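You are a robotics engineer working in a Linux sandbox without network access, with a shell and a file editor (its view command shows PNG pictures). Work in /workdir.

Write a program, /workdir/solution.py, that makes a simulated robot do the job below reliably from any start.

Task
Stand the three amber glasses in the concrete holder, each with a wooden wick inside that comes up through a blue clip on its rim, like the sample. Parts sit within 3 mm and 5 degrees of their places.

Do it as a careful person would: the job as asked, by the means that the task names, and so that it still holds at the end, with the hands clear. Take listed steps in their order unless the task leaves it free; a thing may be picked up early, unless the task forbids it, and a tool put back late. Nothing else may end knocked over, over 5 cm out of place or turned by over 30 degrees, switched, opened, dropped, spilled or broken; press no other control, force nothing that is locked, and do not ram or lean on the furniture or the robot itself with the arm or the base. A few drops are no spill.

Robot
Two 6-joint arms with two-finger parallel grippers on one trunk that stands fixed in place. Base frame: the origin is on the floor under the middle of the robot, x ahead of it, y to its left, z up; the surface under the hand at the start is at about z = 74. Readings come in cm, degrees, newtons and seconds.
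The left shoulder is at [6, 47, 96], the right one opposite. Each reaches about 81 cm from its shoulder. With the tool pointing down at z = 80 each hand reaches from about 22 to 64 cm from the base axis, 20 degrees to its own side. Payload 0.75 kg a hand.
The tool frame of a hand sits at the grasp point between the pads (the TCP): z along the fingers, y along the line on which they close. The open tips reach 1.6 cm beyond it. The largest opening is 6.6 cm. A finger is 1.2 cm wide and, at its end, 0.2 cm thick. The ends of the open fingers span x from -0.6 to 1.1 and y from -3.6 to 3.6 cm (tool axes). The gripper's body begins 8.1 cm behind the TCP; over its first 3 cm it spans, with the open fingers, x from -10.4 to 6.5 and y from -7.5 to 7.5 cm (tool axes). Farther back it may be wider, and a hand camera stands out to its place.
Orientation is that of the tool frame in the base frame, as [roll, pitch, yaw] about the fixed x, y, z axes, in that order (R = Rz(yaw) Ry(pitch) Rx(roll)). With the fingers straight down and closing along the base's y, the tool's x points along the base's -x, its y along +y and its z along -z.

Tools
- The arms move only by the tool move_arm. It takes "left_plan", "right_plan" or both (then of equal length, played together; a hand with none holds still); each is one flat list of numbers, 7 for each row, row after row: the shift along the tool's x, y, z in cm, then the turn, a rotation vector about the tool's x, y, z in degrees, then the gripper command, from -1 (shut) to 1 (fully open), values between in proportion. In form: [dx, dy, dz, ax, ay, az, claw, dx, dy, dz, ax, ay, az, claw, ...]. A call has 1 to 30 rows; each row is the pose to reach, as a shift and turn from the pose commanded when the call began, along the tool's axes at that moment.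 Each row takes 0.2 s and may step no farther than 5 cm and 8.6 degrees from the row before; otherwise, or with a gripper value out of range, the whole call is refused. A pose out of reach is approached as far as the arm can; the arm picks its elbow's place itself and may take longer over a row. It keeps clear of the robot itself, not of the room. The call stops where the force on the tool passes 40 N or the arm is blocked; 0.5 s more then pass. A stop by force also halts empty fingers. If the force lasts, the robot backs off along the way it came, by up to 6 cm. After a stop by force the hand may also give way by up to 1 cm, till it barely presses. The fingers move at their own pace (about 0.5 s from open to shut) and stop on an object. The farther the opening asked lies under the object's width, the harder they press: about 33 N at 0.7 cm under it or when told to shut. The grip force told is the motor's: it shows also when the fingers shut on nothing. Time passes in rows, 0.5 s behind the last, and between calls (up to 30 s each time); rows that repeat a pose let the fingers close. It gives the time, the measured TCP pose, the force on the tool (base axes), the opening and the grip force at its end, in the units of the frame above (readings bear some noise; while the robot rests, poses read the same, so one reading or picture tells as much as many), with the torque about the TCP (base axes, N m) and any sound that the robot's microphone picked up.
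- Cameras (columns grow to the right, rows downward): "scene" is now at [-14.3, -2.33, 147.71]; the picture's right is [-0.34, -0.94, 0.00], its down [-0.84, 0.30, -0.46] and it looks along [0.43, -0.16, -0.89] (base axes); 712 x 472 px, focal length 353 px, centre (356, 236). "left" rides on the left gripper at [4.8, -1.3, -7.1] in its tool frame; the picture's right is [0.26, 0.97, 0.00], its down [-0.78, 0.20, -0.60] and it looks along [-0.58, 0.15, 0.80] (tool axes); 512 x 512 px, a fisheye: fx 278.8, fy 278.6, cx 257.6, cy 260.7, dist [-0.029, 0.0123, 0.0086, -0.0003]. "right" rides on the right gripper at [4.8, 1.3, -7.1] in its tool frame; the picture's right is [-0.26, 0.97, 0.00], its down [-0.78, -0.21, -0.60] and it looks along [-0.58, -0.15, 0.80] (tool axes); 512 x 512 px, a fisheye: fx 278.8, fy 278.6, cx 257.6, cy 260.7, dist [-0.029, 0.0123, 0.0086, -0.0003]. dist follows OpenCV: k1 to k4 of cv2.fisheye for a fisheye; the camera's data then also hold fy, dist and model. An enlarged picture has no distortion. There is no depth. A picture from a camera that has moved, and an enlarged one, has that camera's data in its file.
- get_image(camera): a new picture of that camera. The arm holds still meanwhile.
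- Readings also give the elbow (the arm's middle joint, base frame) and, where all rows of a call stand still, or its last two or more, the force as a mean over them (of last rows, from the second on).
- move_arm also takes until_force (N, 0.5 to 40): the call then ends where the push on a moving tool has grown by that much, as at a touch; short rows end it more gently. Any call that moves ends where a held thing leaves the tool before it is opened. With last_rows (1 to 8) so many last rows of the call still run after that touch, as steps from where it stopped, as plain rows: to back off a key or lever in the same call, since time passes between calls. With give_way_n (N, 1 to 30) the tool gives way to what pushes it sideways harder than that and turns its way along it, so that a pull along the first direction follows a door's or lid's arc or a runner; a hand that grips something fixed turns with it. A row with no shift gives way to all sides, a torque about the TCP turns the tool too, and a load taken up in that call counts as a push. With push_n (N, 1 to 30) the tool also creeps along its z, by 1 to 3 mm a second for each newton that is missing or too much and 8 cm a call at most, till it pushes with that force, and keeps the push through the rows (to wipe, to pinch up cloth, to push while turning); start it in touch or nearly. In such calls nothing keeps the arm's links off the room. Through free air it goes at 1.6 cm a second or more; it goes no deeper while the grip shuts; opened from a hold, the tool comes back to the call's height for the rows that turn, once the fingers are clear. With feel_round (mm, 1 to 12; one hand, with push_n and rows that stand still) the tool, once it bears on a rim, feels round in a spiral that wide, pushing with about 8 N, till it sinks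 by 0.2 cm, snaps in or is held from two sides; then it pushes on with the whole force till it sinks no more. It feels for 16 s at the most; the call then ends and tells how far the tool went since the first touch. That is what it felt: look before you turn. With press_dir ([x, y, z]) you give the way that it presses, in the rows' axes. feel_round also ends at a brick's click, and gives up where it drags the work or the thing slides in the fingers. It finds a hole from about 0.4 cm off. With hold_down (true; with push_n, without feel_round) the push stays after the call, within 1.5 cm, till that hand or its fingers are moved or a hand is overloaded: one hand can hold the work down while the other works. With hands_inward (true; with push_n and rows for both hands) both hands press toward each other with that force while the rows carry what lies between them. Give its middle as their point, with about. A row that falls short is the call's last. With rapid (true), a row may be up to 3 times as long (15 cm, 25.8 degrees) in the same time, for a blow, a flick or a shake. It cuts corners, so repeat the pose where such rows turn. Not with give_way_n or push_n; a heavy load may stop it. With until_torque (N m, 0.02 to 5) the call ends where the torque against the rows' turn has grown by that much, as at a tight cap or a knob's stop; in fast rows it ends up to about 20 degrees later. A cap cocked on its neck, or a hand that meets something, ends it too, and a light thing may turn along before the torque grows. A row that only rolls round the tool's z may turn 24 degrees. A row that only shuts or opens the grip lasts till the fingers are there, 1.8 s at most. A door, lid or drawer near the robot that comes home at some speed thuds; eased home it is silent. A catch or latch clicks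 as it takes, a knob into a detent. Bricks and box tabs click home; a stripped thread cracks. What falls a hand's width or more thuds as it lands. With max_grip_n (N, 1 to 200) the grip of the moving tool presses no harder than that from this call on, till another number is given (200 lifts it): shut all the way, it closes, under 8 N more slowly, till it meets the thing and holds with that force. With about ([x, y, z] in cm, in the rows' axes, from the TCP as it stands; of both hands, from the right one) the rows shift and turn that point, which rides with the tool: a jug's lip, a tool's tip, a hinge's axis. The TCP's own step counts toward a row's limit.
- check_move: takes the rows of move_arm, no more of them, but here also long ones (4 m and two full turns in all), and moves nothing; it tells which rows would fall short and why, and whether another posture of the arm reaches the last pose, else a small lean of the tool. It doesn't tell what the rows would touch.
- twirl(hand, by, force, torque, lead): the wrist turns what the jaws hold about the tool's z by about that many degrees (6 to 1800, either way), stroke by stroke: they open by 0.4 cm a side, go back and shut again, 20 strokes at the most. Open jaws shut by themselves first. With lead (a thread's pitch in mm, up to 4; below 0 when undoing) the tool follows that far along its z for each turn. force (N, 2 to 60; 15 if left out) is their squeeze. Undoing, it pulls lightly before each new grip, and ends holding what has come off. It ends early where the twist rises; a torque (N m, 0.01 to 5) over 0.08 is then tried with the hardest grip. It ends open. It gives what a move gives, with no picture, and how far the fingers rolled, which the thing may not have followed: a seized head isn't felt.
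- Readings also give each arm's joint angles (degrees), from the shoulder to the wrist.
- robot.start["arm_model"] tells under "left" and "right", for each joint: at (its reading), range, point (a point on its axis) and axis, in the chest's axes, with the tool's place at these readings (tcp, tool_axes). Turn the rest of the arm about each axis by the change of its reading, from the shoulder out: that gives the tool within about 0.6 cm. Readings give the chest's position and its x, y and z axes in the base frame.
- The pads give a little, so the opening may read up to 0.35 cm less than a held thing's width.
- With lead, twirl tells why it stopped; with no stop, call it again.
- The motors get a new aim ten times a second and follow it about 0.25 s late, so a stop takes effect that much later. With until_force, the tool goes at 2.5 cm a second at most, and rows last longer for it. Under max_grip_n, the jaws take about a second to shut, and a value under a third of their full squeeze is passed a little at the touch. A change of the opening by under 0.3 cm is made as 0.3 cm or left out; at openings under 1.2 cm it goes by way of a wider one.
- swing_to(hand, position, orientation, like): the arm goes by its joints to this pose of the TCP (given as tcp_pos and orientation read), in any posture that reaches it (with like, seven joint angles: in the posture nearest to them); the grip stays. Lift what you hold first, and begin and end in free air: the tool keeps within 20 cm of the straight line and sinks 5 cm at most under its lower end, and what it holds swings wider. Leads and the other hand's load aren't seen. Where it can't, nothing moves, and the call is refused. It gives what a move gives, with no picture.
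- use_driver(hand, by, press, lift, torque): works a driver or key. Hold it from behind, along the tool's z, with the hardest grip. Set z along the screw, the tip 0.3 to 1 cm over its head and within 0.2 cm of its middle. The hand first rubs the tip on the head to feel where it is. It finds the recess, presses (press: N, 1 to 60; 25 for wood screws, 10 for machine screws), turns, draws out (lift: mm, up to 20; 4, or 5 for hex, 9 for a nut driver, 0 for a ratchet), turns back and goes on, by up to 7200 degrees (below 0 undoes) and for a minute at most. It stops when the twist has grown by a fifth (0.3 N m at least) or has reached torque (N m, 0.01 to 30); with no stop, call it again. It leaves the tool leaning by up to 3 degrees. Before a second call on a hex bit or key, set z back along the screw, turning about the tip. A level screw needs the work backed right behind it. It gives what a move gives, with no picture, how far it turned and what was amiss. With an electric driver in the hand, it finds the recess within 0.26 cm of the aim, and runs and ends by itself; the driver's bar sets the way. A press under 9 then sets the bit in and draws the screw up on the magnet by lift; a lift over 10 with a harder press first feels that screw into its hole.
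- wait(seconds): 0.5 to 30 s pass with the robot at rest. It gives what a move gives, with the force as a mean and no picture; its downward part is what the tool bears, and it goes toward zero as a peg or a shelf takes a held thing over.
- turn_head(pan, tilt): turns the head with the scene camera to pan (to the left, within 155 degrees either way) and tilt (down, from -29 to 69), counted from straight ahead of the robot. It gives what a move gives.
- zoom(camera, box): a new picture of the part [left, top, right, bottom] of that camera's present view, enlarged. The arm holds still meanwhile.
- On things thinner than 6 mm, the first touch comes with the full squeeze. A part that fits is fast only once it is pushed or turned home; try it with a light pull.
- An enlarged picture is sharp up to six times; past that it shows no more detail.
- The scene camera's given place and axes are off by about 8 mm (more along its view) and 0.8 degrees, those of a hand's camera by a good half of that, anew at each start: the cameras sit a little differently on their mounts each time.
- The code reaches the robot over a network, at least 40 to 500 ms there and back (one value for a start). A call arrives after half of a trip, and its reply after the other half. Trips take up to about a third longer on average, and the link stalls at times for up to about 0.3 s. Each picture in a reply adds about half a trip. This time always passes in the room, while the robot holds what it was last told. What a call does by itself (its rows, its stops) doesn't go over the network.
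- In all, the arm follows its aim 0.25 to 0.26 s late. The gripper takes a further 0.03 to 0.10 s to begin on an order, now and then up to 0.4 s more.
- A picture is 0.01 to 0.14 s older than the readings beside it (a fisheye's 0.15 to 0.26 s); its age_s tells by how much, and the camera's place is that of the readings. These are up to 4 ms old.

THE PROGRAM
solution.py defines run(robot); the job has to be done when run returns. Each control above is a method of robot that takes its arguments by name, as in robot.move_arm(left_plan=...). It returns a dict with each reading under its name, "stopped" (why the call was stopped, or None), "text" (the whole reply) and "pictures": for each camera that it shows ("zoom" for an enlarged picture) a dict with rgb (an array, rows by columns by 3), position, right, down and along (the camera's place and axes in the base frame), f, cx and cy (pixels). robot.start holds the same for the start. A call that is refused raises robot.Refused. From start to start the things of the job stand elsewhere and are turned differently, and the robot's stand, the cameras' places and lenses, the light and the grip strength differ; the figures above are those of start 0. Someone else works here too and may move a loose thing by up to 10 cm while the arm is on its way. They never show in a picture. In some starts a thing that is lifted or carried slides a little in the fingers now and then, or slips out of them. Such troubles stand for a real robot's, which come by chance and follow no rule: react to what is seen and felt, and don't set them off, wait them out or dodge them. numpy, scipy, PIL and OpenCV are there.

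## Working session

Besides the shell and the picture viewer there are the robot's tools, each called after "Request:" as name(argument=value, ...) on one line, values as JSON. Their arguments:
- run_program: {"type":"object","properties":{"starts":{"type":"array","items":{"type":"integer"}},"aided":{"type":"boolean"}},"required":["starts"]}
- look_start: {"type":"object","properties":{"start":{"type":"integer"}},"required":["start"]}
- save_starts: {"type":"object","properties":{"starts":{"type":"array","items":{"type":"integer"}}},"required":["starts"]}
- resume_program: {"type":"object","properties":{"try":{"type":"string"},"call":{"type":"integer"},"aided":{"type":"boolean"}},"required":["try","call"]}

Start 0 reads:
time: 0.0
left_tcp_pos: [33.5, 11.2, 100.66]
left_orientation: [179.0, -0.8, 179.9]
left_ft_force: [0.1, -0.3, -0.5]
left_moment: [-0.02, 0.0, 0.0]
left_finger_gap: 6.6
left_grip_force: 0.1
left_joint angles: [52.4, 19.5, 0.0, 73.6, 0.1, 88.2, 52.2]
left_elbow: [15.51, 34.6, 122.3]
right_tcp_pos: [36.24, -20.66, 101.07]
right_orientation: [-179.2, -1.0, -179.8]
right_ft_force: [-0.7, 0.5, -0.3]
right_moment: [0.05, -0.02, -0.01]
right_finger_gap: 6.6
right_grip_force: 0.0
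right_joint angles: [41.0, 9.4, 0.0, 87.4, 0.1, 84.4, 40.7]
right_elbow: [14.11, -39.89, 124.6]
chest position: [0.01, -0.01, 96.0]
chest axes: [[1.0, 0.0, 0.0], [0.0, 1.0, 0.0], [0.0, 0.0, 1.0]]
head pan, tilt: [-20.0, 62.8]
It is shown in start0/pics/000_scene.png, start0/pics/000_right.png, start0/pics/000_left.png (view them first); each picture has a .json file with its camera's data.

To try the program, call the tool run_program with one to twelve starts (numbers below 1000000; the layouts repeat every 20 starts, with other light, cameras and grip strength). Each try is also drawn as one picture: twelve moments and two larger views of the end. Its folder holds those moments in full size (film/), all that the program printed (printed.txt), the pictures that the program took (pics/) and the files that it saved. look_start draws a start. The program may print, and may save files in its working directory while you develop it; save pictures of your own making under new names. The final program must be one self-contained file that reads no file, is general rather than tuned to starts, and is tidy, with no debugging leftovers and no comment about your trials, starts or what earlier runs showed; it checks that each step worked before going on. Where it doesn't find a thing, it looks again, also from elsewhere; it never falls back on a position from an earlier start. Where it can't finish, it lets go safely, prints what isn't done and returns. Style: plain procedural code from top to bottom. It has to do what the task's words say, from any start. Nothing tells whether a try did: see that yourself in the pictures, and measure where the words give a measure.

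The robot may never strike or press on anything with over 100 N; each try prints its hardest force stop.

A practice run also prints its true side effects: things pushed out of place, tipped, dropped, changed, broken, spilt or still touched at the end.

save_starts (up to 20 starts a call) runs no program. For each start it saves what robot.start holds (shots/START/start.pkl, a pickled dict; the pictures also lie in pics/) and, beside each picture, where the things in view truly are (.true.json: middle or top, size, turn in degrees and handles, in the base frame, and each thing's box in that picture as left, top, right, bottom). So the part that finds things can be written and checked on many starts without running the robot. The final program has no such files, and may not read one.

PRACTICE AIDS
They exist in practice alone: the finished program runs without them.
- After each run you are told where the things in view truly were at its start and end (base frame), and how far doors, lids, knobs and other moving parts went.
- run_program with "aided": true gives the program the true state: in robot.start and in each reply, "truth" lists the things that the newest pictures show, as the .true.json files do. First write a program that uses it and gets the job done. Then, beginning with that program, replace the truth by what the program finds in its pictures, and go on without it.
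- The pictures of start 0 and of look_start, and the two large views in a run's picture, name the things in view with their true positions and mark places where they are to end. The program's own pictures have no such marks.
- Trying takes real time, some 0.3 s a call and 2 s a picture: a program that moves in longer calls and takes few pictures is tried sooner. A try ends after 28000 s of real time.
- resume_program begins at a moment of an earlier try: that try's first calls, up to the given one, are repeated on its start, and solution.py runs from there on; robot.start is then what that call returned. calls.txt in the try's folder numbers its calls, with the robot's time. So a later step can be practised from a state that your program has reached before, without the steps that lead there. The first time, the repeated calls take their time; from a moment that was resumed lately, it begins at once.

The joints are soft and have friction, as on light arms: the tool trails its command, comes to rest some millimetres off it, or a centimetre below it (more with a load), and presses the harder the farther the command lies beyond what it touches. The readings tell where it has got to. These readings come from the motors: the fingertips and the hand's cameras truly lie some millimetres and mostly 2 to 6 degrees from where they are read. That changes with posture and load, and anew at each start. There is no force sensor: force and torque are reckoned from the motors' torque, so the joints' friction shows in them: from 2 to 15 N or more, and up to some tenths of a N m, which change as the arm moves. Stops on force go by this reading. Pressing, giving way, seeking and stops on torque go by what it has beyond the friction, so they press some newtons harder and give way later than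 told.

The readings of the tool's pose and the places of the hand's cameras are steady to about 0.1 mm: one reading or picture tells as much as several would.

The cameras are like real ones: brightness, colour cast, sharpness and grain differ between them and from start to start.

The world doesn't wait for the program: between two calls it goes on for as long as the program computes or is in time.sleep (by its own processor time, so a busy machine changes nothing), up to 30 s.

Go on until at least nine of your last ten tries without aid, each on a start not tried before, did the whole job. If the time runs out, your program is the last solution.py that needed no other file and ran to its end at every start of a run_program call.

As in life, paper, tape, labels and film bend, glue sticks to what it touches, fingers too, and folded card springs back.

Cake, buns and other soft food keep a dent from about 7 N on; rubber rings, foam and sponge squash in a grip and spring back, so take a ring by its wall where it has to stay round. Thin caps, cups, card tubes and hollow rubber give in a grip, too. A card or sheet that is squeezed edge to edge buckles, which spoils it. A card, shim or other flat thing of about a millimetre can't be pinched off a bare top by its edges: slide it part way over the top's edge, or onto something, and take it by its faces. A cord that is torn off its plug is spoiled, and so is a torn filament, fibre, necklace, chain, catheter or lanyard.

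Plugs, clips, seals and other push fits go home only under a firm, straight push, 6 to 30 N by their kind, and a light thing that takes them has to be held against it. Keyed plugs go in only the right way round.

```bash
cd /workdir && ls -laR . | head -50 && cat start0/pics/*.json && nproc && free -g && python3 -c "import cv2, numpy, scipy, PIL; print(cv2.__version__, numpy.__version__, scipy.__version__, PIL.__version__)"; python3 --version
```

```text
.:
total 16
drwxr-xr-x  4 agent agent 4096 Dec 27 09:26 .
drwxr-xr-x 22 root  root  4096 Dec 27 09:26 ..
drwxr-xr-x  2 agent agent 4096 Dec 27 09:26 pics
drwxr-xr-x  3 agent agent 4096 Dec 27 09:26 start0

./pics:
total 8
drwxr-xr-x 2 agent agent 4096 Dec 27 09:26 .
drwxr-xr-x 4 agent agent 4096 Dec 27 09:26 ..

./start0:
total 12
drwxr-xr-x 3 agent agent 4096 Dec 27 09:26 .
drwxr-xr-x 4 agent agent 4096 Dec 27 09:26 ..
drwxr-xr-x 2 agent agent 4096 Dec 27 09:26 pics

./start0/pics:
total 1324
drwxr-xr-x 2 agent agent   4096 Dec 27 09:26 .
drwxr-xr-x 3 agent agent   4096 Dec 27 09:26 ..
-rw-r--r-- 1 agent agent    271 Jan  1  1970 000_left.json
-rw-r--r-- 1 agent agent 434694 Jan  1  1970 000_left.png
-rw-r--r-- 1 agent agent    275 Jan  1  1970 000_right.json
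-rw-r--r-- 1 agent agent 405355 Jan  1  1970 000_right.png
-rw-r--r-- 1 agent agent    197 Jan  1  1970 000_scene.json
-rw-r--r-- 1 agent agent 491135 Jan  1  1970 000_scene.png
{"position": [28.82, 9.91, 107.88], "right": [-0.2532, 0.9672, 0.0214], "down": [0.7843, 0.1923, 0.5899], "along": [0.5664, 0.1661, -0.8072], "f": 278.8, "cx": 257.6, "cy": 260.7, "fy": 278.6, "dist": [-0.029, 0.0123, 0.0086, -0.0003], "model": "fisheye", "age_s": 0.162}{"position": [31.56, -19.33, 108.21], "right": [0.2524, 0.9675, -0.0169], "down": [0.7861, -0.1948, 0.5866], "along": [0.5643, -0.1614, -0.8096], "f": 278.8, "cx": 257.6, "cy": 260.7, "fy": 278.6, "dist": [-0.029, 0.0123, 0.0086, -0.0003], "model": "fisheye", "age_s": 0.188}{"position": [-14.3, -2.33, 147.71], "right": [-0.3423, -0.9396, 0.0], "down": [-0.8355, 0.3044, -0.4575], "along": [0.4298, -0.1566, -0.8892], "f": 352.8, "cx": 356.0, "cy": 236.0, "age_s": 0.054}2
               total        used        free      shared  buff/cache   available
Mem:               3           0           3           0           0           3
Swap:              0           0           0
4.12.0 2.3.5 1.16.1 12.3.0
Python 3.13.15
```

View /workdir/start0/pics/000_scene.png

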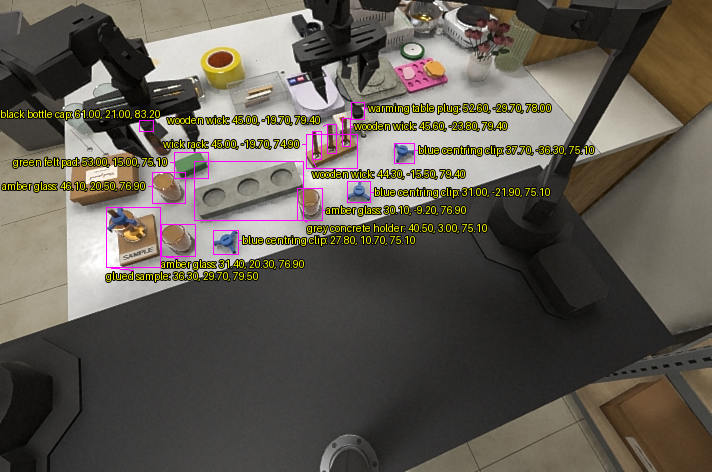

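View /workdir/start0/pics/000_right.png

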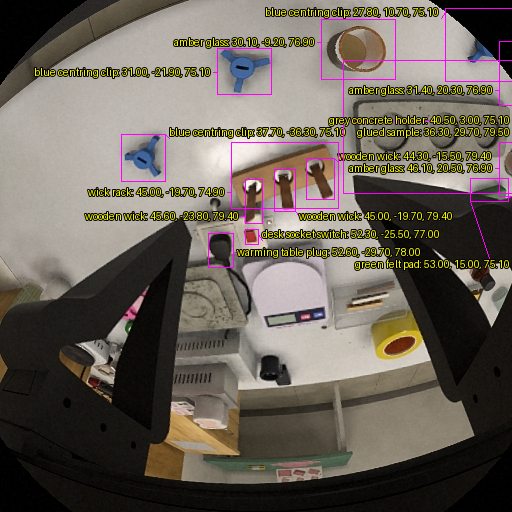

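View /workdir/start0/pics/000_left.png

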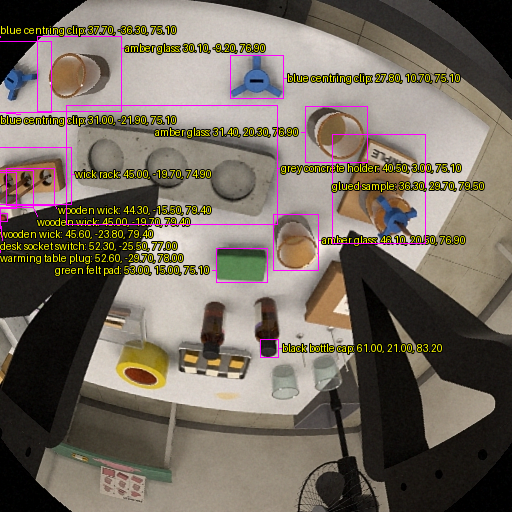

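Request:
save_starts(starts=[0,1,2,3,4,5,6,7,8,9,10,11,12,13,14,15,16,17,18,19])

```text
shots/0: start.pkl, pics/000_scene.true.json, pics/000_right.true.json, pics/000_left.true.json
shots/1: start.pkl, pics/000_scene.true.json, pics/000_right.true.json, pics/000_left.true.json
shots/2: start.pkl, pics/000_scene.true.json, pics/000_right.true.json, pics/000_left.true.json
shots/3: start.pkl, pics/000_scene.true.json, pics/000_right.true.json, pics/000_left.true.json
shots/4: start.pkl, pics/000_scene.true.json, pics/000_right.true.json, pics/000_left.true.json
shots/5: start.pkl, pics/000_scene.true.json, pics/000_right.true.json, pics/000_left.true.json
shots/6: start.pkl, pics/000_scene.true.json, pics/000_right.true.json, pics/000_left.true.json
shots/7: start.pkl, pics/000_scene.true.json, pics/000_right.true.json, pics/000_left.true.json
shots/8: start.pkl, pics/000_scene.true.json, pics/000_right.true.json, pics/000_left.true.json
shots/9: start.pkl, pics/000_scene.true.json, pics/000_right.true.json, pics/000_left.true.json
shots/10: start.pkl, pics/000_scene.true.json, pics/000_right.true.json, pics/000_left.true.json
shots/11: start.pkl, pics/000_scene.true.json, pics/000_right.true.json, pics/000_left.true.json
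shots/12: start.pkl, pics/000_scene.true.json, pics/000_right.true.json, pics/000_left.true.json
shots/13: start.pkl, pics/000_scene.true.json, pics/000_right.true.json, pics/000_left.true.json
shots/14: start.pkl, pics/000_scene.true.json, pics/000_right.true.json, pics/000_left.true.json
shots/15: start.pkl, pics/000_scene.true.json, pics/000_right.true.json, pics/000_left.true.json
shots/16: start.pkl, pics/000_scene.true.json, pics/000_right.true.json, pics/000_left.true.json
shots/17: start.pkl, pics/000_scene.true.json, pics/000_right.true.json, pics/000_left.true.json
shots/18: start.pkl, pics/000_scene.true.json, pics/000_right.true.json, pics/000_left.true.json
shots/19: start.pkl, pics/000_scene.true.json, pics/000_right.true.json, pics/000_left.true.json
```

```bash
cd /workdir && ls -R shots/0 && python3 -c "
import json,pickle
for c in ['scene','left','right']:
    d=json.load(open(f'shots/0/pics/000_{c}.true.json'))
    print(c, type(d))
    for t in (d if isinstance(d,list) else d.items()): print('  ',t)
s=pickle.load(open('shots/0/start.pkl','rb'))
for k,v in s.items():
    if k!='pictures': print(k, ':', v)
for k,v in s['pictures'].items(): print(k,{a:(b if a!='rgb' else b.shape) for a,b in v.items()})
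"
```

```text
shots/0:
pics
start.pkl

shots/0/pics:
000_left.json
000_left.png
000_left.true.json
000_right.json
000_right.png
000_right.true.json
000_scene.json
000_scene.png
000_scene.true.json
scene <class 'dict'>
   ('time_s', 0.0)
   ('things', [{'name': 'amber glass', 'centre': [46.1, 20.5, 76.9], 'size': [5.0, 5.0, 5.8], 'yaw': 135.0, 'tilt': 0, 'foot_top_z': [74.0, 79.8], 'box': [152, 172, 185, 203]}, {'name': 'wooden wick', 'centre': [44.3, -15.5, 79.4], 'size': [2.2, 2.2, 9.3], 'yaw': -73.0, 'tilt': 0, 'foot_top_z': [74.8, 84.1], 'box': [312, 131, 321, 159]}, {'name': 'blue centring clip', 'centre': [31.0, -21.9, 75.1], 'size': [5.8, 5.0, 2.2], 'yaw': -115.0, 'tilt': 0, 'foot_top_z': [74.0, 76.2], 'box': [347, 181, 370, 202]}, {'name': 'amber glass', 'centre': [30.1, -9.2, 76.9], 'size': [5.0, 5.0, 5.8], 'yaw': 11.0, 'tilt': 0, 'foot_top_z': [74.0, 79.8], 'box': [297, 188, 322, 220]}, {'name': 'wooden wick', 'centre': [45.0, -19.7, 79.4], 'size': [2.2, 2.2, 9.3], 'yaw': -93.0, 'tilt': 0, 'foot_top_z': [74.8, 84.1], 'box': [327, 124, 336, 153]}, {'name': 'blue centring clip', 'centre': [27.8, 10.7, 75.1], 'size': [5.8, 5.0, 2.2], 'yaw': 104.0, 'tilt': 0, 'foot_top_z': [74.0, 76.2], 'box': [213, 230, 238, 254]}, {'name': 'amber glass', 'centre': [31.4, 20.3, 76.9], 'size': [5.0, 5.0, 5.8], 'yaw': 149.0, 'tilt': 0, 'foot_top_z': [74.0, 79.8], 'box': [161, 224, 195, 256]}, {'name': 'wooden wick', 'centre': [45.6, -23.8, 79.4], 'size': [2.2, 2.2, 9.3], 'yaw': -66.0, 'tilt': 0, 'foot_top_z': [74.8, 84.1], 'box': [342, 118, 350, 146]}, {'name': 'blue centring clip', 'centre': [37.7, -36.3, 75.1], 'size': [5.8, 5.0, 2.2], 'yaw': 42.0, 'tilt': 0, 'foot_top_z': [74.0, 76.2], 'box': [394, 143, 414, 163]}, {'name': 'wick rack', 'centre': [45.0, -19.7, 74.9], 'size': [13.0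, 4.5, 1.8], 'yaw': -81.0, 'tilt': 0, 'foot_top_z': [74.0, 75.8], 'box': [306, 134, 357, 168]}, {'name': 'grey concrete holder', 'centre': [40.5, 3.0, 75.1], 'size': [25.0, 8.0, 2.2], 'yaw': -90.0, 'tilt': 0, 'foot_top_z': [74.0, 76.2], 'box': [194, 161, 303, 220]}, {'name': 'desk socket switch', 'centre': [52.3, -25.5, 77.0], 'handles': [[52.3, -25.5, 77.2]], 'moves': 'turns', 'axis': [0.0, 1.0, 0.0], 'pivot': [52.2, -25.5, 76.7], 'now': 12.0, 'shut_open': [-12.0, 12.0]}, {'name': 'warming table plug', 'centre': [52.6, -29.7, 78.0], 'size': [3.0, 3.7, 1.9], 'yaw': 90.0, 'tilt': 0, 'foot_top_z': [77.0, 78.9], 'box': [351, 102, 364, 119]}, {'name': 'glued sample', 'centre': [36.3, 29.7, 79.5], 'size': [8.0, 11.0, 11.1], 'yaw': -90.0, 'tilt': 0, 'foot_top_z': [74.0, 85.1], 'box': [106, 207, 160, 267]}, {'name': 'green felt pad', 'centre': [53.0, 15.0, 75.1], 'corners': [[50.3, 17.9, 75.0], [51.5, 11.3, 75.3], [55.7, 12.1, 75.3], [54.5, 18.7, 75.3]], 'top_z': 76.2, 'box': [174, 152, 208, 178]}, {'name': 'black bottle cap', 'centre': [61.0, 21.0, 83.2], 'size': [2.5, 2.5, 1.5], 'yaw': 74.0, 'tilt': 0, 'foot_top_z': [82.4, 83.9], 'box': [139, 120, 153, 131]}])
left <class 'dict'>
   ('time_s', 0.0)
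   ('things', [{'name': 'amber glass', 'centre': [46.1, 20.5, 76.9], 'size': [5.0, 5.0, 5.8], 'yaw': 135.0, 'tilt': 0, 'foot_top_z': [74.0, 79.8], 'box': [273, 214, 318, 270]}, {'name': 'wooden wick', 'centre': [44.3, -15.5, 79.4], 'size': [2.2, 2.2, 9.3], 'yaw': -73.0, 'tilt': 0, 'foot_top_z': [74.8, 84.1], 'box': [6, 168, 54, 205]}, {'name': 'blue centring clip', 'centre': [31.0, -21.9, 75.1], 'size': [5.8, 5.0, 2.2], 'yaw': -115.0, 'tilt': 0, 'foot_top_z': [74.0, 76.2], 'box': [-11, 41, 51, 112]}, {'name': 'amber glass', 'centre': [30.1, -9.2, 76.9], 'size': [5.0, 5.0, 5.8], 'yaw': 11.0, 'tilt': 0, 'foot_top_z': [74.0, 79.8], 'box': [37, 36, 121, 111]}, {'name': 'wooden wick', 'centre': [45.0, -19.7, 79.4], 'size': [2.2, 2.2, 9.3], 'yaw': -93.0, 'tilt': 0, 'foot_top_z': [74.8, 84.1], 'box': [-14, 170, 33, 207]}, {'name': 'blue centring clip', 'centre': [27.8, 10.7, 75.1], 'size': [5.8, 5.0, 2.2], 'yaw': 104.0, 'tilt': 0, 'foot_top_z': [74.0, 76.2], 'box': [230, 55, 283, 98]}, {'name': 'amber glass', 'centre': [31.4, 20.3, 76.9], 'size': [5.0, 5.0, 5.8], 'yaw': 149.0, 'tilt': 0, 'foot_top_z': [74.0, 79.8], 'box': [305, 106, 367, 162]}, {'name': 'wooden wick', 'centre': [45.6, -23.8, 79.4], 'size': [2.2, 2.2, 9.3], 'yaw': -66.0, 'tilt': 0, 'foot_top_z': [74.8, 84.1], 'box': [-30, 172, 16, 208]}, {'name': 'blue centring clip', 'centre': [37.7, -36.3, 75.1], 'size': [5.8, 5.0, 2.2], 'yaw': 42.0, 'tilt': 0, 'foot_top_z': [74.0, 76.2], 'box': [-48, 111, -22, 154]}, {'name': 'wick rack', 'centre': [45.0, -19.7, 74.9], 'size': [13.0, 4.5, 1.8], 'yaw': -81.0, 'tilt': 0, 'foot_top_z': [74.0, 75.8], 'box': [-8, 147, 71, 204]}, {'name': 'grey concrete holder', 'centre': [40.5, 3.0, 75.1], 'size': [25.0, 8.0, 2.2], 'yaw': -90.0, 'tilt': 0, 'foot_top_z': [74.0, 76.2], 'box': [66, 105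, 277, 224]}, {'name': 'desk socket switch', 'centre': [52.3, -25.5, 77.0], 'handles': [[52.3, -25.5, 77.2]], 'moves': 'turns', 'axis': [0.0, 1.0, 0.0], 'pivot': [52.2, -25.5, 76.7], 'now': 12.0, 'shut_open': [-12.0, 12.0], 'box': [-2, 213, 7, 221]}, {'name': 'warming table plug', 'centre': [52.6, -29.7, 78.0], 'size': [3.0, 3.7, 1.9], 'yaw': 90.0, 'tilt': 0, 'foot_top_z': [77.0, 78.9], 'box': [-25, 208, -5, 228]}, {'name': 'glued sample', 'centre': [36.3, 29.7, 79.5], 'size': [8.0, 11.0, 11.1], 'yaw': -90.0, 'tilt': 0, 'foot_top_z': [74.0, 85.1], 'box': [332, 134, 425, 243]}, {'name': 'green felt pad', 'centre': [53.0, 15.0, 75.1], 'corners': [[50.3, 17.9, 75.0], [51.5, 11.3, 75.3], [55.7, 12.1, 75.3], [54.5, 18.7, 75.3]], 'top_z': 76.2, 'box': [216, 248, 267, 282]}, {'name': 'black bottle cap', 'centre': [61.0, 21.0, 83.2], 'size': [2.5, 2.5, 1.5], 'yaw': 74.0, 'tilt': 0, 'foot_top_z': [82.4, 83.9], 'box': [260, 339, 278, 357]}])
right <class 'dict'>
   ('time_s', 0.0)
   ('things', [{'name': 'amber glass', 'centre': [46.1, 20.5, 76.9], 'size': [5.0, 5.0, 5.8], 'yaw': 135.0, 'tilt': 0, 'foot_top_z': [74.0, 79.8], 'box': [499, 142, 550, 196]}, {'name': 'wooden wick', 'centre': [44.3, -15.5, 79.4], 'size': [2.2, 2.2, 9.3], 'yaw': -73.0, 'tilt': 0, 'foot_top_z': [74.8, 84.1], 'box': [306, 158, 334, 199]}, {'name': 'blue centring clip', 'centre': [31.0, -21.9, 75.1], 'size': [5.8, 5.0, 2.2], 'yaw': -115.0, 'tilt': 0, 'foot_top_z': [74.0, 76.2], 'box': [217, 48, 271, 94]}, {'name': 'amber glass', 'centre': [30.1, -9.2, 76.9], 'size': [5.0, 5.0, 5.8], 'yaw': 11.0, 'tilt': 0, 'foot_top_z': [74.0, 79.8], 'box': [321, 19, 395, 79]}, {'name': 'wooden wick', 'centre': [45.0, -19.7, 79.4], 'size': [2.2, 2.2, 9.3], 'yaw': -93.0, 'tilt': 0, 'foot_top_z': [74.8, 84.1], 'box': [274, 169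, 295, 211]}, {'name': 'blue centring clip', 'centre': [27.8, 10.7, 75.1], 'size': [5.8, 5.0, 2.2], 'yaw': 104.0, 'tilt': 0, 'foot_top_z': [74.0, 76.2], 'box': [445, 8, 513, 81]}, {'name': 'amber glass', 'centre': [31.4, 20.3, 76.9], 'size': [5.0, 5.0, 5.8], 'yaw': 149.0, 'tilt': 0, 'foot_top_z': [74.0, 79.8], 'box': [499, 41, 549, 105]}, {'name': 'wooden wick', 'centre': [45.6, -23.8, 79.4], 'size': [2.2, 2.2, 9.3], 'yaw': -66.0, 'tilt': 0, 'foot_top_z': [74.8, 84.1], 'box': [245, 179, 262, 223]}, {'name': 'blue centring clip', 'centre': [37.7, -36.3, 75.1], 'size': [5.8, 5.0, 2.2], 'yaw': 42.0, 'tilt': 0, 'foot_top_z': [74.0, 76.2], 'box': [121, 134, 165, 181]}, {'name': 'wick rack', 'centre': [45.0, -19.7, 74.9], 'size': [13.0, 4.5, 1.8], 'yaw': -81.0, 'tilt': 0, 'foot_top_z': [74.0, 75.8], 'box': [231, 142, 338, 208]}, {'name': 'grey concrete holder', 'centre': [40.5, 3.0, 75.1], 'size': [25.0, 8.0, 2.2], 'yaw': -90.0, 'tilt': 0, 'foot_top_z': [74.0, 76.2], 'box': [343, 60, 527, 193]}, {'name': 'desk socket switch', 'centre': [52.3, -25.5, 77.0], 'handles': [[52.3, -25.5, 77.2]], 'moves': 'turns', 'axis': [0.0, 1.0, 0.0], 'pivot': [52.2, -25.5, 76.7], 'now': 12.0, 'shut_open': [-12.0, 12.0], 'box': [245, 229, 258, 244]}, {'name': 'warming table plug', 'centre': [52.6, -29.7, 78.0], 'size': [3.0, 3.7, 1.9], 'yaw': 90.0, 'tilt': 0, 'foot_top_z': [77.0, 78.9], 'box': [208, 233, 233, 267]}, {'name': 'glued sample', 'centre': [36.3, 29.7, 79.5], 'size': [8.0, 11.0, 11.1], 'yaw': -90.0, 'tilt': 0, 'foot_top_z': [74.0, 85.1], 'box': [519, 82, 562, 150]}, {'name': 'green felt pad', 'centre': [53.0, 15.0, 75.1], 'corners': [[50.3, 17.9, 75.0], [51.5, 11.3, 75.3], [55.7, 12.1, 75.3], [54.5, 18.7, 75.3]], 'top_z': 76.2, 'box': [470, 178, 508, 201]}, {'name': 'black bottle cap',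 'centre': [61.0, 21.0, 83.2], 'size': [2.5, 2.5, 1.5], 'yaw': 74.0, 'tilt': 0, 'foot_top_z': [82.4, 83.9]}])
stopped : None
text : time: 0.0
left_tcp_pos: [33.5, 11.2, 100.66]
left_orientation: [179.0, -0.8, 179.9]
left_ft_force: [0.1, -0.3, -0.5]
left_moment: [-0.02, 0.0, 0.0]
left_finger_gap: 6.6
left_grip_force: 0.1
left_joint angles: [52.4, 19.5, 0.0, 73.6, 0.1, 88.2, 52.2]
left_elbow: [15.51, 34.6, 122.3]
right_tcp_pos: [36.24, -20.66, 101.07]
right_orientation: [-179.2, -1.0, -179.8]
right_ft_force: [-0.7, 0.5, -0.3]
right_moment: [0.05, -0.02, -0.01]
right_finger_gap: 6.6
right_grip_force: 0.0
right_joint angles: [41.0, 9.4, 0.0, 87.4, 0.1, 84.4, 40.7]
right_elbow: [14.11, -39.89, 124.6]
chest position: [0.01, -0.01, 96.0]
chest axes: [[1.0, 0.0, 0.0], [0.0, 1.0, 0.0], [0.0, 0.0, 1.0]]
head pan, tilt: [-20.0, 62.8]
time : 0.0
left_tcp_pos : [33.5, 11.2, 100.66]
left_orientation : [179.0, -0.8, 179.9]
left_ft_force : [0.1, -0.3, -0.5]
left_moment : [-0.02, 0.0, 0.0]
left_finger_gap : 6.6
left_grip_force : 0.1
left_joint angles : [52.4, 19.5, 0.0, 73.6, 0.1, 88.2, 52.2]
left_elbow : [15.51, 34.6, 122.3]
right_tcp_pos : [36.24, -20.66, 101.07]
right_orientation : [-179.2, -1.0, -179.8]
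right_ft_force : [-0.7, 0.5, -0.3]
right_moment : [0.05, -0.02, -0.01]
right_finger_gap : 6.6
right_grip_force : 0.0
right_joint angles : [41.0, 9.4, 0.0, 87.4, 0.1, 84.4, 40.7]
right_elbow : [14.11, -39.89, 124.6]
chest position : [0.01, -0.01, 96.0]
chest axes : [[1.0, 0.0, 0.0], [0.0, 1.0, 0.0], [0.0, 0.0, 1.0]]
head pan, tilt : [-20.0, 62.8]
arm_model : {'left': {'at': [52.44, 19.52, 0.0, 73.64, 0.06, 88.17, 52.24], 'range': [[-175.0, 175.0], [-104.0, 70.0], [0.0, 0.0], [2.0, 178.0], [-175.0, 175.0], [-105.0, 126.0], [-175.0, 175.0]], 'point': [[6.0, 47.0, -4.81], [6.0, 47.0, 0.0], [6.0, 47.0, 0.0], [15.53, 34.6, 26.29], [27.71, 18.77, 25.18], [33.79, 10.86, 24.63], [33.64, 11.04, 14.16]], 'axis': [[0.0, 0.0, -1.0], [0.7927, 0.6096, 0.0], [0.0, 0.0, 0.0], [0.7927, 0.6096, 0.0], [-0.6087, 0.7915, 0.0551], [0.7927, 0.6097, -0.0011], [0.015, -0.0177, 0.9997]], 'slides': [False, False, False, False, False, False, False], 'tcp': [33.5, 11.21, 4.66], 'tool_axes': [[-0.9999, 0.0025, 0.0142], [0.0028, 0.9998, 0.0176], [-0.0142, 0.0177, -0.9997]]}, 'right': {'at': [41.0, 9.42, 0.0, 87.44, 0.05, 84.44, 40.75], 'range': [[-175.0, 175.0], [-104.0, 70.0], [0.0, 0.0], [2.0, 178.0], [-175.0, 175.0], [-105.0, 126.0], [-175.0, 175.0]], 'point': [[6.0, -47.0, -4.8], [6.0, -47.0, 0.0], [6.0, -47.0, 0.0], [14.14, -39.92, 28.62], [29.13, -26.9, 26.23], [36.62, -20.38, 25.03], [36.43, -20.53, 14.56]], 'axis': [[0.0, 0.0, 1.0], [-0.656, 0.7547, 0.0], [0.0, 0.0, 0.0], [-0.656, 0.7547, 0.0], [0.7493, 0.6513, -0.1195], [-0.6559, 0.7548, 0.0009], [-0.0178, -0.0143, -0.9997]], 'slides': [False, False, False, False, False, False, False], 'tcp': [36.27, -20.67, 5.07], 'tool_axes': [[-0.9998, -0.0033, 0.0171], [-0.0036, 0.9999, -0.0142], [-0.017, -0.0143, -0.9998]]}}
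scene {'position': array([-14.3 ,  -2.33, 147.71]), 'right': array([-0.3423, -0.9396,  0.    ]), 'down': array([-0.8355,  0.3044, -0.4575]), 'along': array([ 0.4298, -0.1566, -0.8892]), 'f': 352.8, 'cx': 356.0, 'cy': 236.0, 'age_s': 0.054, 'rgb': (472, 712, 3)}
right {'position': array([ 31.56, -19.33, 108.21]), 'right': array([ 0.2524,  0.9675, -0.0169]), 'down': array([ 0.7861, -0.1948,  0.5866]), 'along': array([ 0.5643, -0.1614, -0.8096]), 'f': 278.8, 'cx': 257.6, 'cy': 260.7, 'fy': 278.6, 'dist': array([-0.029 ,  0.0123,  0.0086, -0.0003]), 'model': 'fisheye', 'age_s': 0.188, 'rgb': (512, 512, 3)}
left {'position': array([ 28.82,   9.91, 107.88]), 'right': array([-0.2532,  0.9672,  0.0214]), 'down': array([0.7843, 0.1923, 0.5899]), 'along': array([ 0.5664,  0.1661, -0.8072]), 'f': 278.8, 'cx': 257.6, 'cy': 260.7, 'fy': 278.6, 'dist': array([-0.029 ,  0.0123,  0.0086, -0.0003]), 'model': 'fisheye', 'age_s': 0.162, 'rgb': (512, 512, 3)}
```

```bash
cd /workdir && mkdir -p view && python3 -c "
import json,pickle,numpy as np
from PIL import Image
for g in range(4):
    im=Image.new('RGB',(712*2,472*3))
    for i in range(5):
        s=pickle.load(open(f'shots/{g*5+i}/start.pkl','rb'))
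        im.paste(Image.fromarray(s['pictures']['scene']['rgb']),((i%2)*712,(i//2)*472))
    im.save(f'view/scenes{g}.png')
for k in range(20):
    T={}
    for c in ['scene','left','right']:
        for t in json.load(open(f'shots/{k}/pics/000_{c}.true.json'))['things']:
            T[(t['name'],tuple(t['centre']))]=t
    s=pickle.load(open(f'shots/{k}/start.pkl','rb'))
    print('---',k, s['left_tcp_pos'], s['right_tcp_pos'], s['head pan, tilt'], s['chest position'])
    for nm in ['grey concrete holder','wick rack','glued sample','amber glass','blue centring clip','wooden wick']:
        print('  ',nm[-10:], [(t['centre'],t['yaw']) for (n,c),t in T.items() if n==nm], set(tuple(t['size']) for (n,c),t in T.items() if n==nm))
"
```

```text
--- 0 [33.5, 11.2, 100.66] [36.24, -20.66, 101.07] [-20.0, 62.8] [0.01, -0.01, 96.0]
   ete holder [([40.5, 3.0, 75.1], -90.0)] {(25.0, 8.0, 2.2)}
   wick rack [([45.0, -19.7, 74.9], -81.0)] {(13.0, 4.5, 1.8)}
   ued sample [([36.3, 29.7, 79.5], -90.0)] {(8.0, 11.0, 11.1)}
   mber glass [([46.1, 20.5, 76.9], 135.0), ([30.1, -9.2, 76.9], 11.0), ([31.4, 20.3, 76.9], 149.0)] {(5.0, 5.0, 5.8)}
   tring clip [([31.0, -21.9, 75.1], -115.0), ([27.8, 10.7, 75.1], 104.0), ([37.7, -36.3, 75.1], 42.0)] {(5.8, 5.0, 2.2)}
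   ooden wick [([44.3, -15.5, 79.4], -73.0), ([45.0, -19.7, 79.4], -93.0), ([45.6, -23.8, 79.4], -66.0)] {(2.2, 2.2, 9.3)}
--- 1 [35.33, 22.46, 107.29] [33.68, -10.3, 99.2] [22.6, 46.5] [0.0, -0.0, 95.99]
   ete holder [([45.5, 13.0, 75.1], -90.0)] {(25.0, 8.0, 2.2)}
   wick rack [([46.9, -8.5, 74.9], -86.0)] {(13.0, 4.5, 1.8)}
   ued sample [([46.1, 46.0, 79.5], -90.0)] {(8.0, 11.0, 11.1)}
   mber glass [([41.8, 36.2, 76.9], 145.0), ([31.3, 17.1, 76.9], -38.0), ([32.6, 38.4, 76.9], -42.0)] {(5.0, 5.0, 5.8)}
   tring clip [([32.5, -17.7, 75.1], 33.0), ([33.8, -0.6, 75.1], -153.0), ([47.4, -26.2, 75.1], -159.0)] {(5.8, 5.0, 2.2)}
   ooden wick [([46.6, -4.3, 79.4], -78.0), ([46.9, -8.5, 79.4], -98.0), ([47.2, -12.6, 79.4], -71.0)] {(2.2, 2.2, 9.3)}
--- 2 [26.64, 11.4, 107.57] [37.37, -18.52, 99.4] [-2.6, 57.5] [-0.0, -0.01, 96.01]
   ete holder [([50.5, -2.0, 75.1], -90.0)] {(25.0, 8.0, 2.2)}
   wick rack [([53.4, -26.7, 74.9], -96.0)] {(13.0, 4.5, 1.8)}
   ued sample [([48.2, 31.5, 79.5], -77.0)] {(8.0, 11.0, 11.1)}
   mber glass [([52.3, 20.4, 76.9], -91.0), ([36.6, 10.3, 76.9], -64.0), ([35.2, 27.9, 76.9], 105.0)] {(5.0, 5.0, 5.8)}
   tring clip [([36.8, -6.3, 75.1], 14.0), ([45.0, -21.8, 75.1], 25.0), ([45.5, -31.9, 75.1], -105.0)] {(5.8, 5.0, 2.2)}
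   ooden wick [([53.9, -22.5, 79.4], -88.0), ([53.4, -26.7, 79.4], -108.0), ([53.0, -30.8, 79.4], -81.0)] {(2.2, 2.2, 9.3)}
--- 3 [35.22, 32.46, 101.4] [34.68, -5.85, 101.73] [-4.3, 55.3] [-0.0, 0.0, 96.0]
   ete holder [([50.5, 13.0, 75.1], -90.0)] {(25.0, 8.0, 2.2)}
   wick rack [([45.2, -12.1, 74.9], -88.0)] {(13.0, 4.5, 1.8)}
   ued sample [([43.4, 48.5, 79.5], -97.0)] {(8.0, 11.0, 11.1)}
   mber glass [([52.2, 38.1, 76.9], -1.0), ([42.8, 35.1, 76.9], -147.0), ([34.6, 35.7, 76.9], -168.0)] {(5.0, 5.0, 5.8)}
   tring clip [([35.2, 6.2, 75.1], 21.0), ([37.4, -23.0, 75.1], 69.0), ([34.8, -2.1, 75.1], -104.0)] {(5.8, 5.0, 2.2)}
   ooden wick [([45.0, -7.9, 79.4], -80.0), ([45.2, -12.1, 79.4], -100.0), ([45.3, -16.3, 79.4], -73.0)] {(2.2, 2.2, 9.3)}
--- 4 [33.83, 10.29, 101.09] [36.0, -21.2, 98.09] [-13.8, 57.8] [0.01, 0.01, 96.0]
   ete holder [([50.5, -2.0, 75.1], -90.0)] {(25.0, 8.0, 2.2)}
   wick rack [([44.7, -29.4, 74.9], -85.0)] {(13.0, 4.5, 1.8)}
   ued sample [([42.9, 33.1, 79.5], -81.0)] {(8.0, 11.0, 11.1)}
   mber glass [([43.5, 17.9, 76.9], -26.0), ([34.6, 20.5, 76.9], -73.0), ([38.4, -8.0, 76.9], 132.0)] {(5.0, 5.0, 5.8)}
   tring clip [([40.9, 3.5, 75.1], -63.0), ([36.3, -20.2, 75.1], -113.0), ([31.7, -35.2, 74.7], 87.0)] {(5.8, 5.0, 2.2)}
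   ooden wick [([44.4, -25.2, 79.4], -77.0), ([44.7, -29.4, 79.4], -97.0), ([45.0, -33.5, 79.4], -70.0)] {(2.2, 2.2, 9.3)}
--- 5 [46.34, 35.59, 100.08] [28.79, 0.76, 103.82] [4.7, 51.1] [0.01, 0.02, 95.98]
   ete holder [] set()
   wick rack [] set()
   ued sample [([43.3, 38.7, 79.5], -117.0)] {(8.0, 11.0, 11.1)}
   mber glass [([30.2, 37.5, 76.9], -33.0), ([41.5, 25.5, 76.9], 78.0), ([28.9, 27.1, 76.9], -112.0)] {(5.0, 5.0, 5.8)}
   tring clip [([29.2, 18.8, 75.1], 76.0), ([35.6, -17.7, 75.1], 143.0), ([36.8, 0.3, 75.1], -175.0)] {(5.8, 5.0, 2.2)}
   ooden wick [([48.3, -10.7, 79.4], -96.0), ([47.2, -14.8, 79.4], -116.0), ([46.2, -18.9, 79.4], -89.0)] {(2.2, 2.2, 9.3)}
--- 6 [27.59, 8.75, 105.97] [30.56, -17.79, 107.65] [-5.1, 53.1] [-0.01, -0.02, 95.98]
   ete holder [([50.5, -2.0, 75.1], -90.0)] {(25.0, 8.0, 2.2)}
   wick rack [([55.7, -23.7, 74.9], -102.0)] {(13.0, 4.5, 1.8)}
   ued sample [([45.1, 32.8, 79.5], -94.0)] {(8.0, 11.0, 11.1)}
   mber glass [([52.1, 16.3, 76.9], -174.0), ([35.7, 10.9, 76.9], -36.0), ([43.7, 21.8, 76.9], -131.0)] {(5.0, 5.0, 5.8)}
   tring clip [([40.7, -0.2, 75.1], 68.0), ([51.1, -39.2, 75.1], 148.0), ([41.8, -22.2, 75.1], 171.0)] {(5.8, 5.0, 2.2)}
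   ooden wick [([56.6, -19.6, 79.4], -94.0), ([55.7, -23.7, 79.4], -114.0), ([54.9, -27.8, 79.4], -87.0)] {(2.2, 2.2, 9.3)}
--- 7 [35.56, 21.99, 101.01] [39.38, -13.29, 95.06] [14.2, 58.0] [0.02, -0.02, 96.0]
   ete holder [([45.5, 3.0, 75.1], -90.0)] {(25.0, 8.0, 2.2)}
   wick rack [([41.5, -18.5, 74.9], -103.0)] {(13.0, 4.5, 1.8)}
   ued sample [([41.0, 37.6, 79.5], -92.0)] {(8.0, 11.0, 11.1)}
   mber glass [([40.6, 22.4, 76.9], 141.0), ([35.1, 5.4, 76.9], 36.0), ([29.7, 31.9, 76.9], 144.0)] {(5.0, 5.0, 5.8)}
   tring clip [([30.0, 19.2, 75.1], 35.0), ([35.0, -4.3, 75.1], 48.0), ([37.1, -33.2, 75.1], -134.0)] {(5.8, 5.0, 2.2)}
   ooden wick [([42.5, -14.4, 79.4], -95.0), ([41.5, -18.5, 79.4], -115.0), ([40.6, -22.6, 79.4], -88.0)] {(2.2, 2.2, 9.3)}
--- 8 [30.8, 17.45, 105.52] [33.7, -10.29, 100.37] [-8.7, 45.2] [0.01, -0.01, 96.0]
   ete holder [([45.5, 3.0, 75.1], -90.0)] {(25.0, 8.0, 2.2)}
   wick rack [([39.2, -20.0, 74.9], -86.0)] {(13.0, 4.5, 1.8)}
   ued sample [([33.8, 35.0, 79.5], -110.0)] {(8.0, 11.0, 11.1)}
   mber glass [([48.4, 21.7, 76.9], -141.0), ([32.8, 13.7, 76.9], -97.0), ([31.5, 21.6, 76.9], -153.0)] {(5.0, 5.0, 5.8)}
   tring clip [([35.1, 6.6, 75.1], -174.0), ([33.5, -3.8, 75.1], 87.0), ([30.4, -14.1, 75.1], 168.0)] {(5.8, 5.0, 2.2)}
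   ooden wick [([38.9, -15.8, 79.4], -78.0), ([39.2, -20.0, 79.4], -98.0), ([39.5, -24.2, 79.4], -71.0)] {(2.2, 2.2, 9.3)}
--- 9 [27.38, 9.29, 106.06] [37.62, -17.99, 100.68] [13.0, 65.0] [-0.0, 0.01, 96.0]
   ete holder [([50.5, -2.0, 75.1], -90.0)] {(25.0, 8.0, 2.2)}
   wick rack [([44.7, -28.7, 74.9], -69.0)] {(13.0, 4.5, 1.8)}
   ued sample [([49.3, 33.4, 79.5], -98.0)] {(8.0, 11.0, 11.1)}
   mber glass [([37.3, 12.8, 76.9], 171.0), ([34.5, 23.4, 76.9], 22.0), ([36.7, -11.2, 76.9], -105.0)] {(5.0, 5.0, 5.8)}
   tring clip [([53.7, 23.1, 75.1], -26.0), ([34.9, -21.9, 75.1], 93.0), ([36.8, -0.3, 75.1], 93.0)] {(5.8, 5.0, 2.2)}
   ooden wick [([43.2, -24.8, 79.4], -61.0), ([44.7, -28.7, 79.4], -81.0), ([46.2, -32.6, 79.4], -54.0)] {(2.2, 2.2, 9.3)}
--- 10 [32.49, 14.07, 101.23] [31.91, -15.13, 105.24] [6.0, 46.4] [-0.01, 0.0, 96.0]
   ete holder [([45.5, 3.0, 75.1], -90.0)] {(25.0, 8.0, 2.2)}
   wick rack [([49.4, -19.2, 74.9], -100.0)] {(13.0, 4.5, 1.8)}
   ued sample [([44.7, 31.4, 79.5], -91.0)] {(8.0, 11.0, 11.1)}
   mber glass [([33.6, 37.3, 76.9], -165.0), ([28.5, 14.1, 76.9], 89.0), ([34.4, 22.6, 76.9], 19.0)] {(5.0, 5.0, 5.8)}
   tring clip [([36.0, -7.6, 75.1], 60.0), ([35.2, -16.9, 75.1], 66.0), ([39.8, -32.8, 75.1], 170.0)] {(5.8, 5.0, 2.2)}
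   ooden wick [([50.1, -15.1, 79.4], -92.0), ([49.4, -19.2, 79.4], -112.0), ([48.7, -23.4, 79.4], -85.0)] {(2.2, 2.2, 9.3)}
--- 11 [35.29, 22.48, 107.54] [33.28, -11.61, 103.32] [11.6, 56.0] [0.02, 0.01, 95.98]
   ete holder [([50.5, 8.0, 75.1], -90.0)] {(25.0, 8.0, 2.2)}
   wick rack [([44.1, -19.4, 74.9], -97.0)] {(13.0, 4.5, 1.8)}
   ued sample [([44.4, 40.6, 79.5], -66.0)] {(8.0, 11.0, 11.1)}
   mber glass [([54.1, 26.9, 76.9], -108.0), ([33.5, 35.7, 76.9], -86.0), ([41.8, 13.5, 76.9], -101.0)] {(5.0, 5.0, 5.8)}
   tring clip [([37.0, -3.3, 75.1], -171.0), ([39.7, 23.8, 75.1], -46.0), ([39.5, 4.4, 75.1], 1.0)] {(5.8, 5.0, 2.2)}
   ooden wick [([44.6, -15.3, 79.4], -89.0), ([44.1, -19.4, 79.4], -109.0), ([43.6, -23.6, 79.4], -82.0)] {(2.2, 2.2, 9.3)}
--- 12 [34.57, 23.55, 106.89] [34.47, -7.03, 101.17] [15.3, 52.3] [-0.0, -0.01, 95.99]
   ete holder [([55.5, 13.0, 75.1], -90.0)] {(25.0, 8.0, 2.2)}
   wick rack [([52.1, -11.7, 74.9], -72.0)] {(13.0, 4.5, 1.8)}
   ued sample [([54.2, 41.5, 79.5], -87.0)] {(8.0, 11.0, 11.1)}
   mber glass [([53.8, 30.2, 76.9], -90.0), ([44.4, 24.3, 76.9], -32.0), ([42.7, 44.1, 76.9], 122.0)] {(5.0, 5.0, 5.8)}
   tring clip [([46.8, 3.2, 75.1], 102.0), ([41.4, -5.7, 75.1], 174.0), ([48.8, -26.1, 75.1], -107.0)] {(5.8, 5.0, 2.2)}
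   ooden wick [([50.8, -7.7, 79.4], -64.0), ([52.1, -11.7, 79.4], -84.0), ([53.4, -15.7, 79.4], -57.0)] {(2.2, 2.2, 9.3)}
--- 13 [28.2, 6.55, 104.93] [30.44, -18.08, 107.86] [-6.5, 47.0] [0.01, -0.02, 96.0]
   ete holder [([55.5, 3.0, 75.1], -90.0)] {(25.0, 8.0, 2.2)}
   wick rack [([56.2, -18.6, 74.9], -90.0)] {(13.0, 4.5, 1.8)}
   ued sample [] set()
   mber glass [([53.7, 27.3, 76.9], -112.0), ([46.8, 6.1, 76.9], 162.0), ([38.3, 17.2, 76.9], -60.0)] {(5.0, 5.0, 5.8)}
   tring clip [([42.7, -25.4, 75.1], 80.0), ([44.6, -3.7, 75.1], -93.0), ([55.6, -31.8, 75.1], 40.0)] {(5.8, 5.0, 2.2)}
   ooden wick [([56.2, -14.4, 79.4], -82.0), ([56.2, -18.6, 79.4], -102.0), ([56.2, -22.8, 79.4], -75.0)] {(2.2, 2.2, 9.3)}
--- 14 [26.24, 12.25, 108.13] [36.74, -19.75, 98.89] [8.5, 43.0] [-0.0, 0.01, 96.01]
   ete holder [([50.5, 3.0, 75.1], -90.0)] {(25.0, 8.0, 2.2)}
   wick rack [([47.7, -24.1, 74.9], -73.0)] {(13.0, 4.5, 1.8)}
   ued sample [] set()
   mber glass [([53.5, 21.8, 76.9], -135.0), ([42.6, 21.8, 76.9], -37.0), ([32.1, 18.6, 76.9], 7.0)] {(5.0, 5.0, 5.8)}
   tring clip [([40.4, 3.5, 75.1], 155.0), ([39.0, -8.2, 75.1], 57.0), ([36.8, -31.3, 75.1], -65.0)] {(5.8, 5.0, 2.2)}
   ooden wick [([46.4, -20.1, 79.4], -65.0), ([47.7, -24.1, 79.4], -85.0), ([49.0, -28.1, 79.4], -58.0)] {(2.2, 2.2, 9.3)}
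--- 15 [36.65, 20.05, 101.78] [33.42, -11.3, 101.76] [4.4, 49.7] [-0.01, -0.02, 96.01]
   ete holder [([50.5, 3.0, 75.1], -90.0)] {(25.0, 8.0, 2.2)}
   wick rack [([47.0, -20.3, 74.9], -104.0)] {(13.0, 4.5, 1.8)}
   ued sample [([51.2, 37.3, 79.5], -100.0)] {(8.0, 11.0, 11.1)}
   mber glass [([49.8, 26.3, 76.9], 154.0), ([39.1, 17.0, 76.9], -7.0), ([37.7, 34.0, 76.9], -54.0)] {(5.0, 5.0, 5.8)}
   tring clip [([40.0, -6.0, 75.1], -148.0), ([43.3, -37.2, 75.1], -65.0), ([38.1, -15.8, 75.1], 161.0)] {(5.8, 5.0, 2.2)}
   ooden wick [([48.0, -16.2, 79.4], -96.0), ([47.0, -20.3, 79.4], -116.0), ([45.9, -24.4, 79.4], -89.0)] {(2.2, 2.2, 9.3)}
--- 16 [31.56, 15.99, 104.49] [37.3, -18.55, 100.22] [14.5, 55.4] [-0.01, 0.01, 95.99]
   ete holder [([45.5, 3.0, 75.1], -90.0)] {(25.0, 8.0, 2.2)}
   wick rack [([46.7, -23.1, 74.9], -98.0)] {(13.0, 4.5, 1.8)}
   ued sample [([45.2, 36.3, 79.5], -96.0)] {(8.0, 11.0, 11.1)}
   mber glass [([43.6, 26.1, 76.9], -11.0), ([33.2, 11.9, 76.9], -138.0), ([31.2, 31.6, 76.9], -178.0)] {(5.0, 5.0, 5.8)}
   tring clip [([35.4, -15.3, 75.1], -18.0), ([36.2, -0.8, 75.1], 134.0), ([37.2, -25.0, 75.1], -179.0)] {(5.8, 5.0, 2.2)}
   ooden wick [([47.3, -18.9, 79.4], -90.0), ([46.7, -23.1, 79.4], -110.0), ([46.1, -27.3, 79.4], -83.0)] {(2.2, 2.2, 9.3)}
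--- 17 [39.41, 26.38, 104.0] [34.96, -3.38, 99.71] [17.8, 46.3] [-0.0, 0.02, 96.0]
   ete holder [([50.5, 8.0, 75.1], -90.0)] {(25.0, 8.0, 2.2)}
   wick rack [([48.1, -13.8, 74.9], -56.0)] {(13.0, 4.5, 1.8)}
   ued sample [([49.9, 42.2, 79.5], -99.0)] {(8.0, 11.0, 11.1)}
   mber glass [([49.3, 27.5, 76.9], -16.0), ([41.1, 24.5, 76.9], -162.0), ([32.9, 30.1, 76.9], -99.0)] {(5.0, 5.0, 5.8)}
   tring clip [([36.6, 9.1, 75.1], 119.0), ([40.5, -27.3, 75.1], 145.0), ([40.7, -0.3, 75.1], -134.0)] {(5.8, 5.0, 2.2)}
   ooden wick [([45.7, -10.3, 79.4], -48.0), ([48.1, -13.8, 79.4], -68.0), ([50.4, -17.3, 79.4], -41.0)] {(2.2, 2.2, 9.3)}
--- 18 [33.5, 11.15, 98.87] [32.1, -14.74, 104.85] [-13.0, 46.9] [0.0, 0.0, 96.02]
   ete holder [([50.5, 3.0, 75.1], -90.0)] {(25.0, 8.0, 2.2)}
   wick rack [([47.2, -19.4, 74.9], -76.0)] {(13.0, 4.5, 1.8)}
   ued sample [([45.0, 37.8, 79.5], -84.0)] {(8.0, 11.0, 11.1)}
   mber glass [([55.9, 22.4, 76.9], 64.0), ([36.7, 27.9, 76.9], 4.0), ([39.5, -1.1, 76.9], 125.0)] {(5.0, 5.0, 5.8)}
   tring clip [([40.3, 11.8, 75.1], 18.0), ([38.0, -14.4, 75.1], 144.0), ([47.8, -37.4, 75.1], 2.0)] {(5.8, 5.0, 2.2)}
   ooden wick [([46.2, -15.3, 79.4], -68.0), ([47.2, -19.4, 79.4], -88.0), ([48.2, -23.5, 79.4], -61.0)] {(2.2, 2.2, 9.3)}
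--- 19 [40.81, 32.61, 104.31] [34.42, -7.27, 97.54] [-1.6, 51.5] [0.0, -0.01, 96.0]
   ete holder [([45.5, 8.0, 75.1], -90.0)] {(25.0, 8.0, 2.2)}
   wick rack [([40.0, -13.7, 74.9], -55.0)] {(13.0, 4.5, 1.8)}
   ued sample [([45.4, 42.4, 79.5], -88.0)] {(8.0, 11.0, 11.1)}
   mber glass [([45.8, 25.8, 76.9], -88.0), ([33.2, 12.7, 76.9], -99.0), ([32.1, 35.8, 76.9], 61.0)] {(5.0, 5.0, 5.8)}
   tring clip [([33.1, 26.8, 75.1], 30.0), ([36.5, -29.6, 75.1], -5.0), ([28.9, -18.8, 75.1], 54.0)] {(5.8, 5.0, 2.2)}
   ooden wick [([37.6, -10.3, 79.4], -47.0), ([40.0, -13.7, 79.4], -67.0), ([42.4, -17.2, 79.4], -40.0)] {(2.2, 2.2, 9.3)}
```

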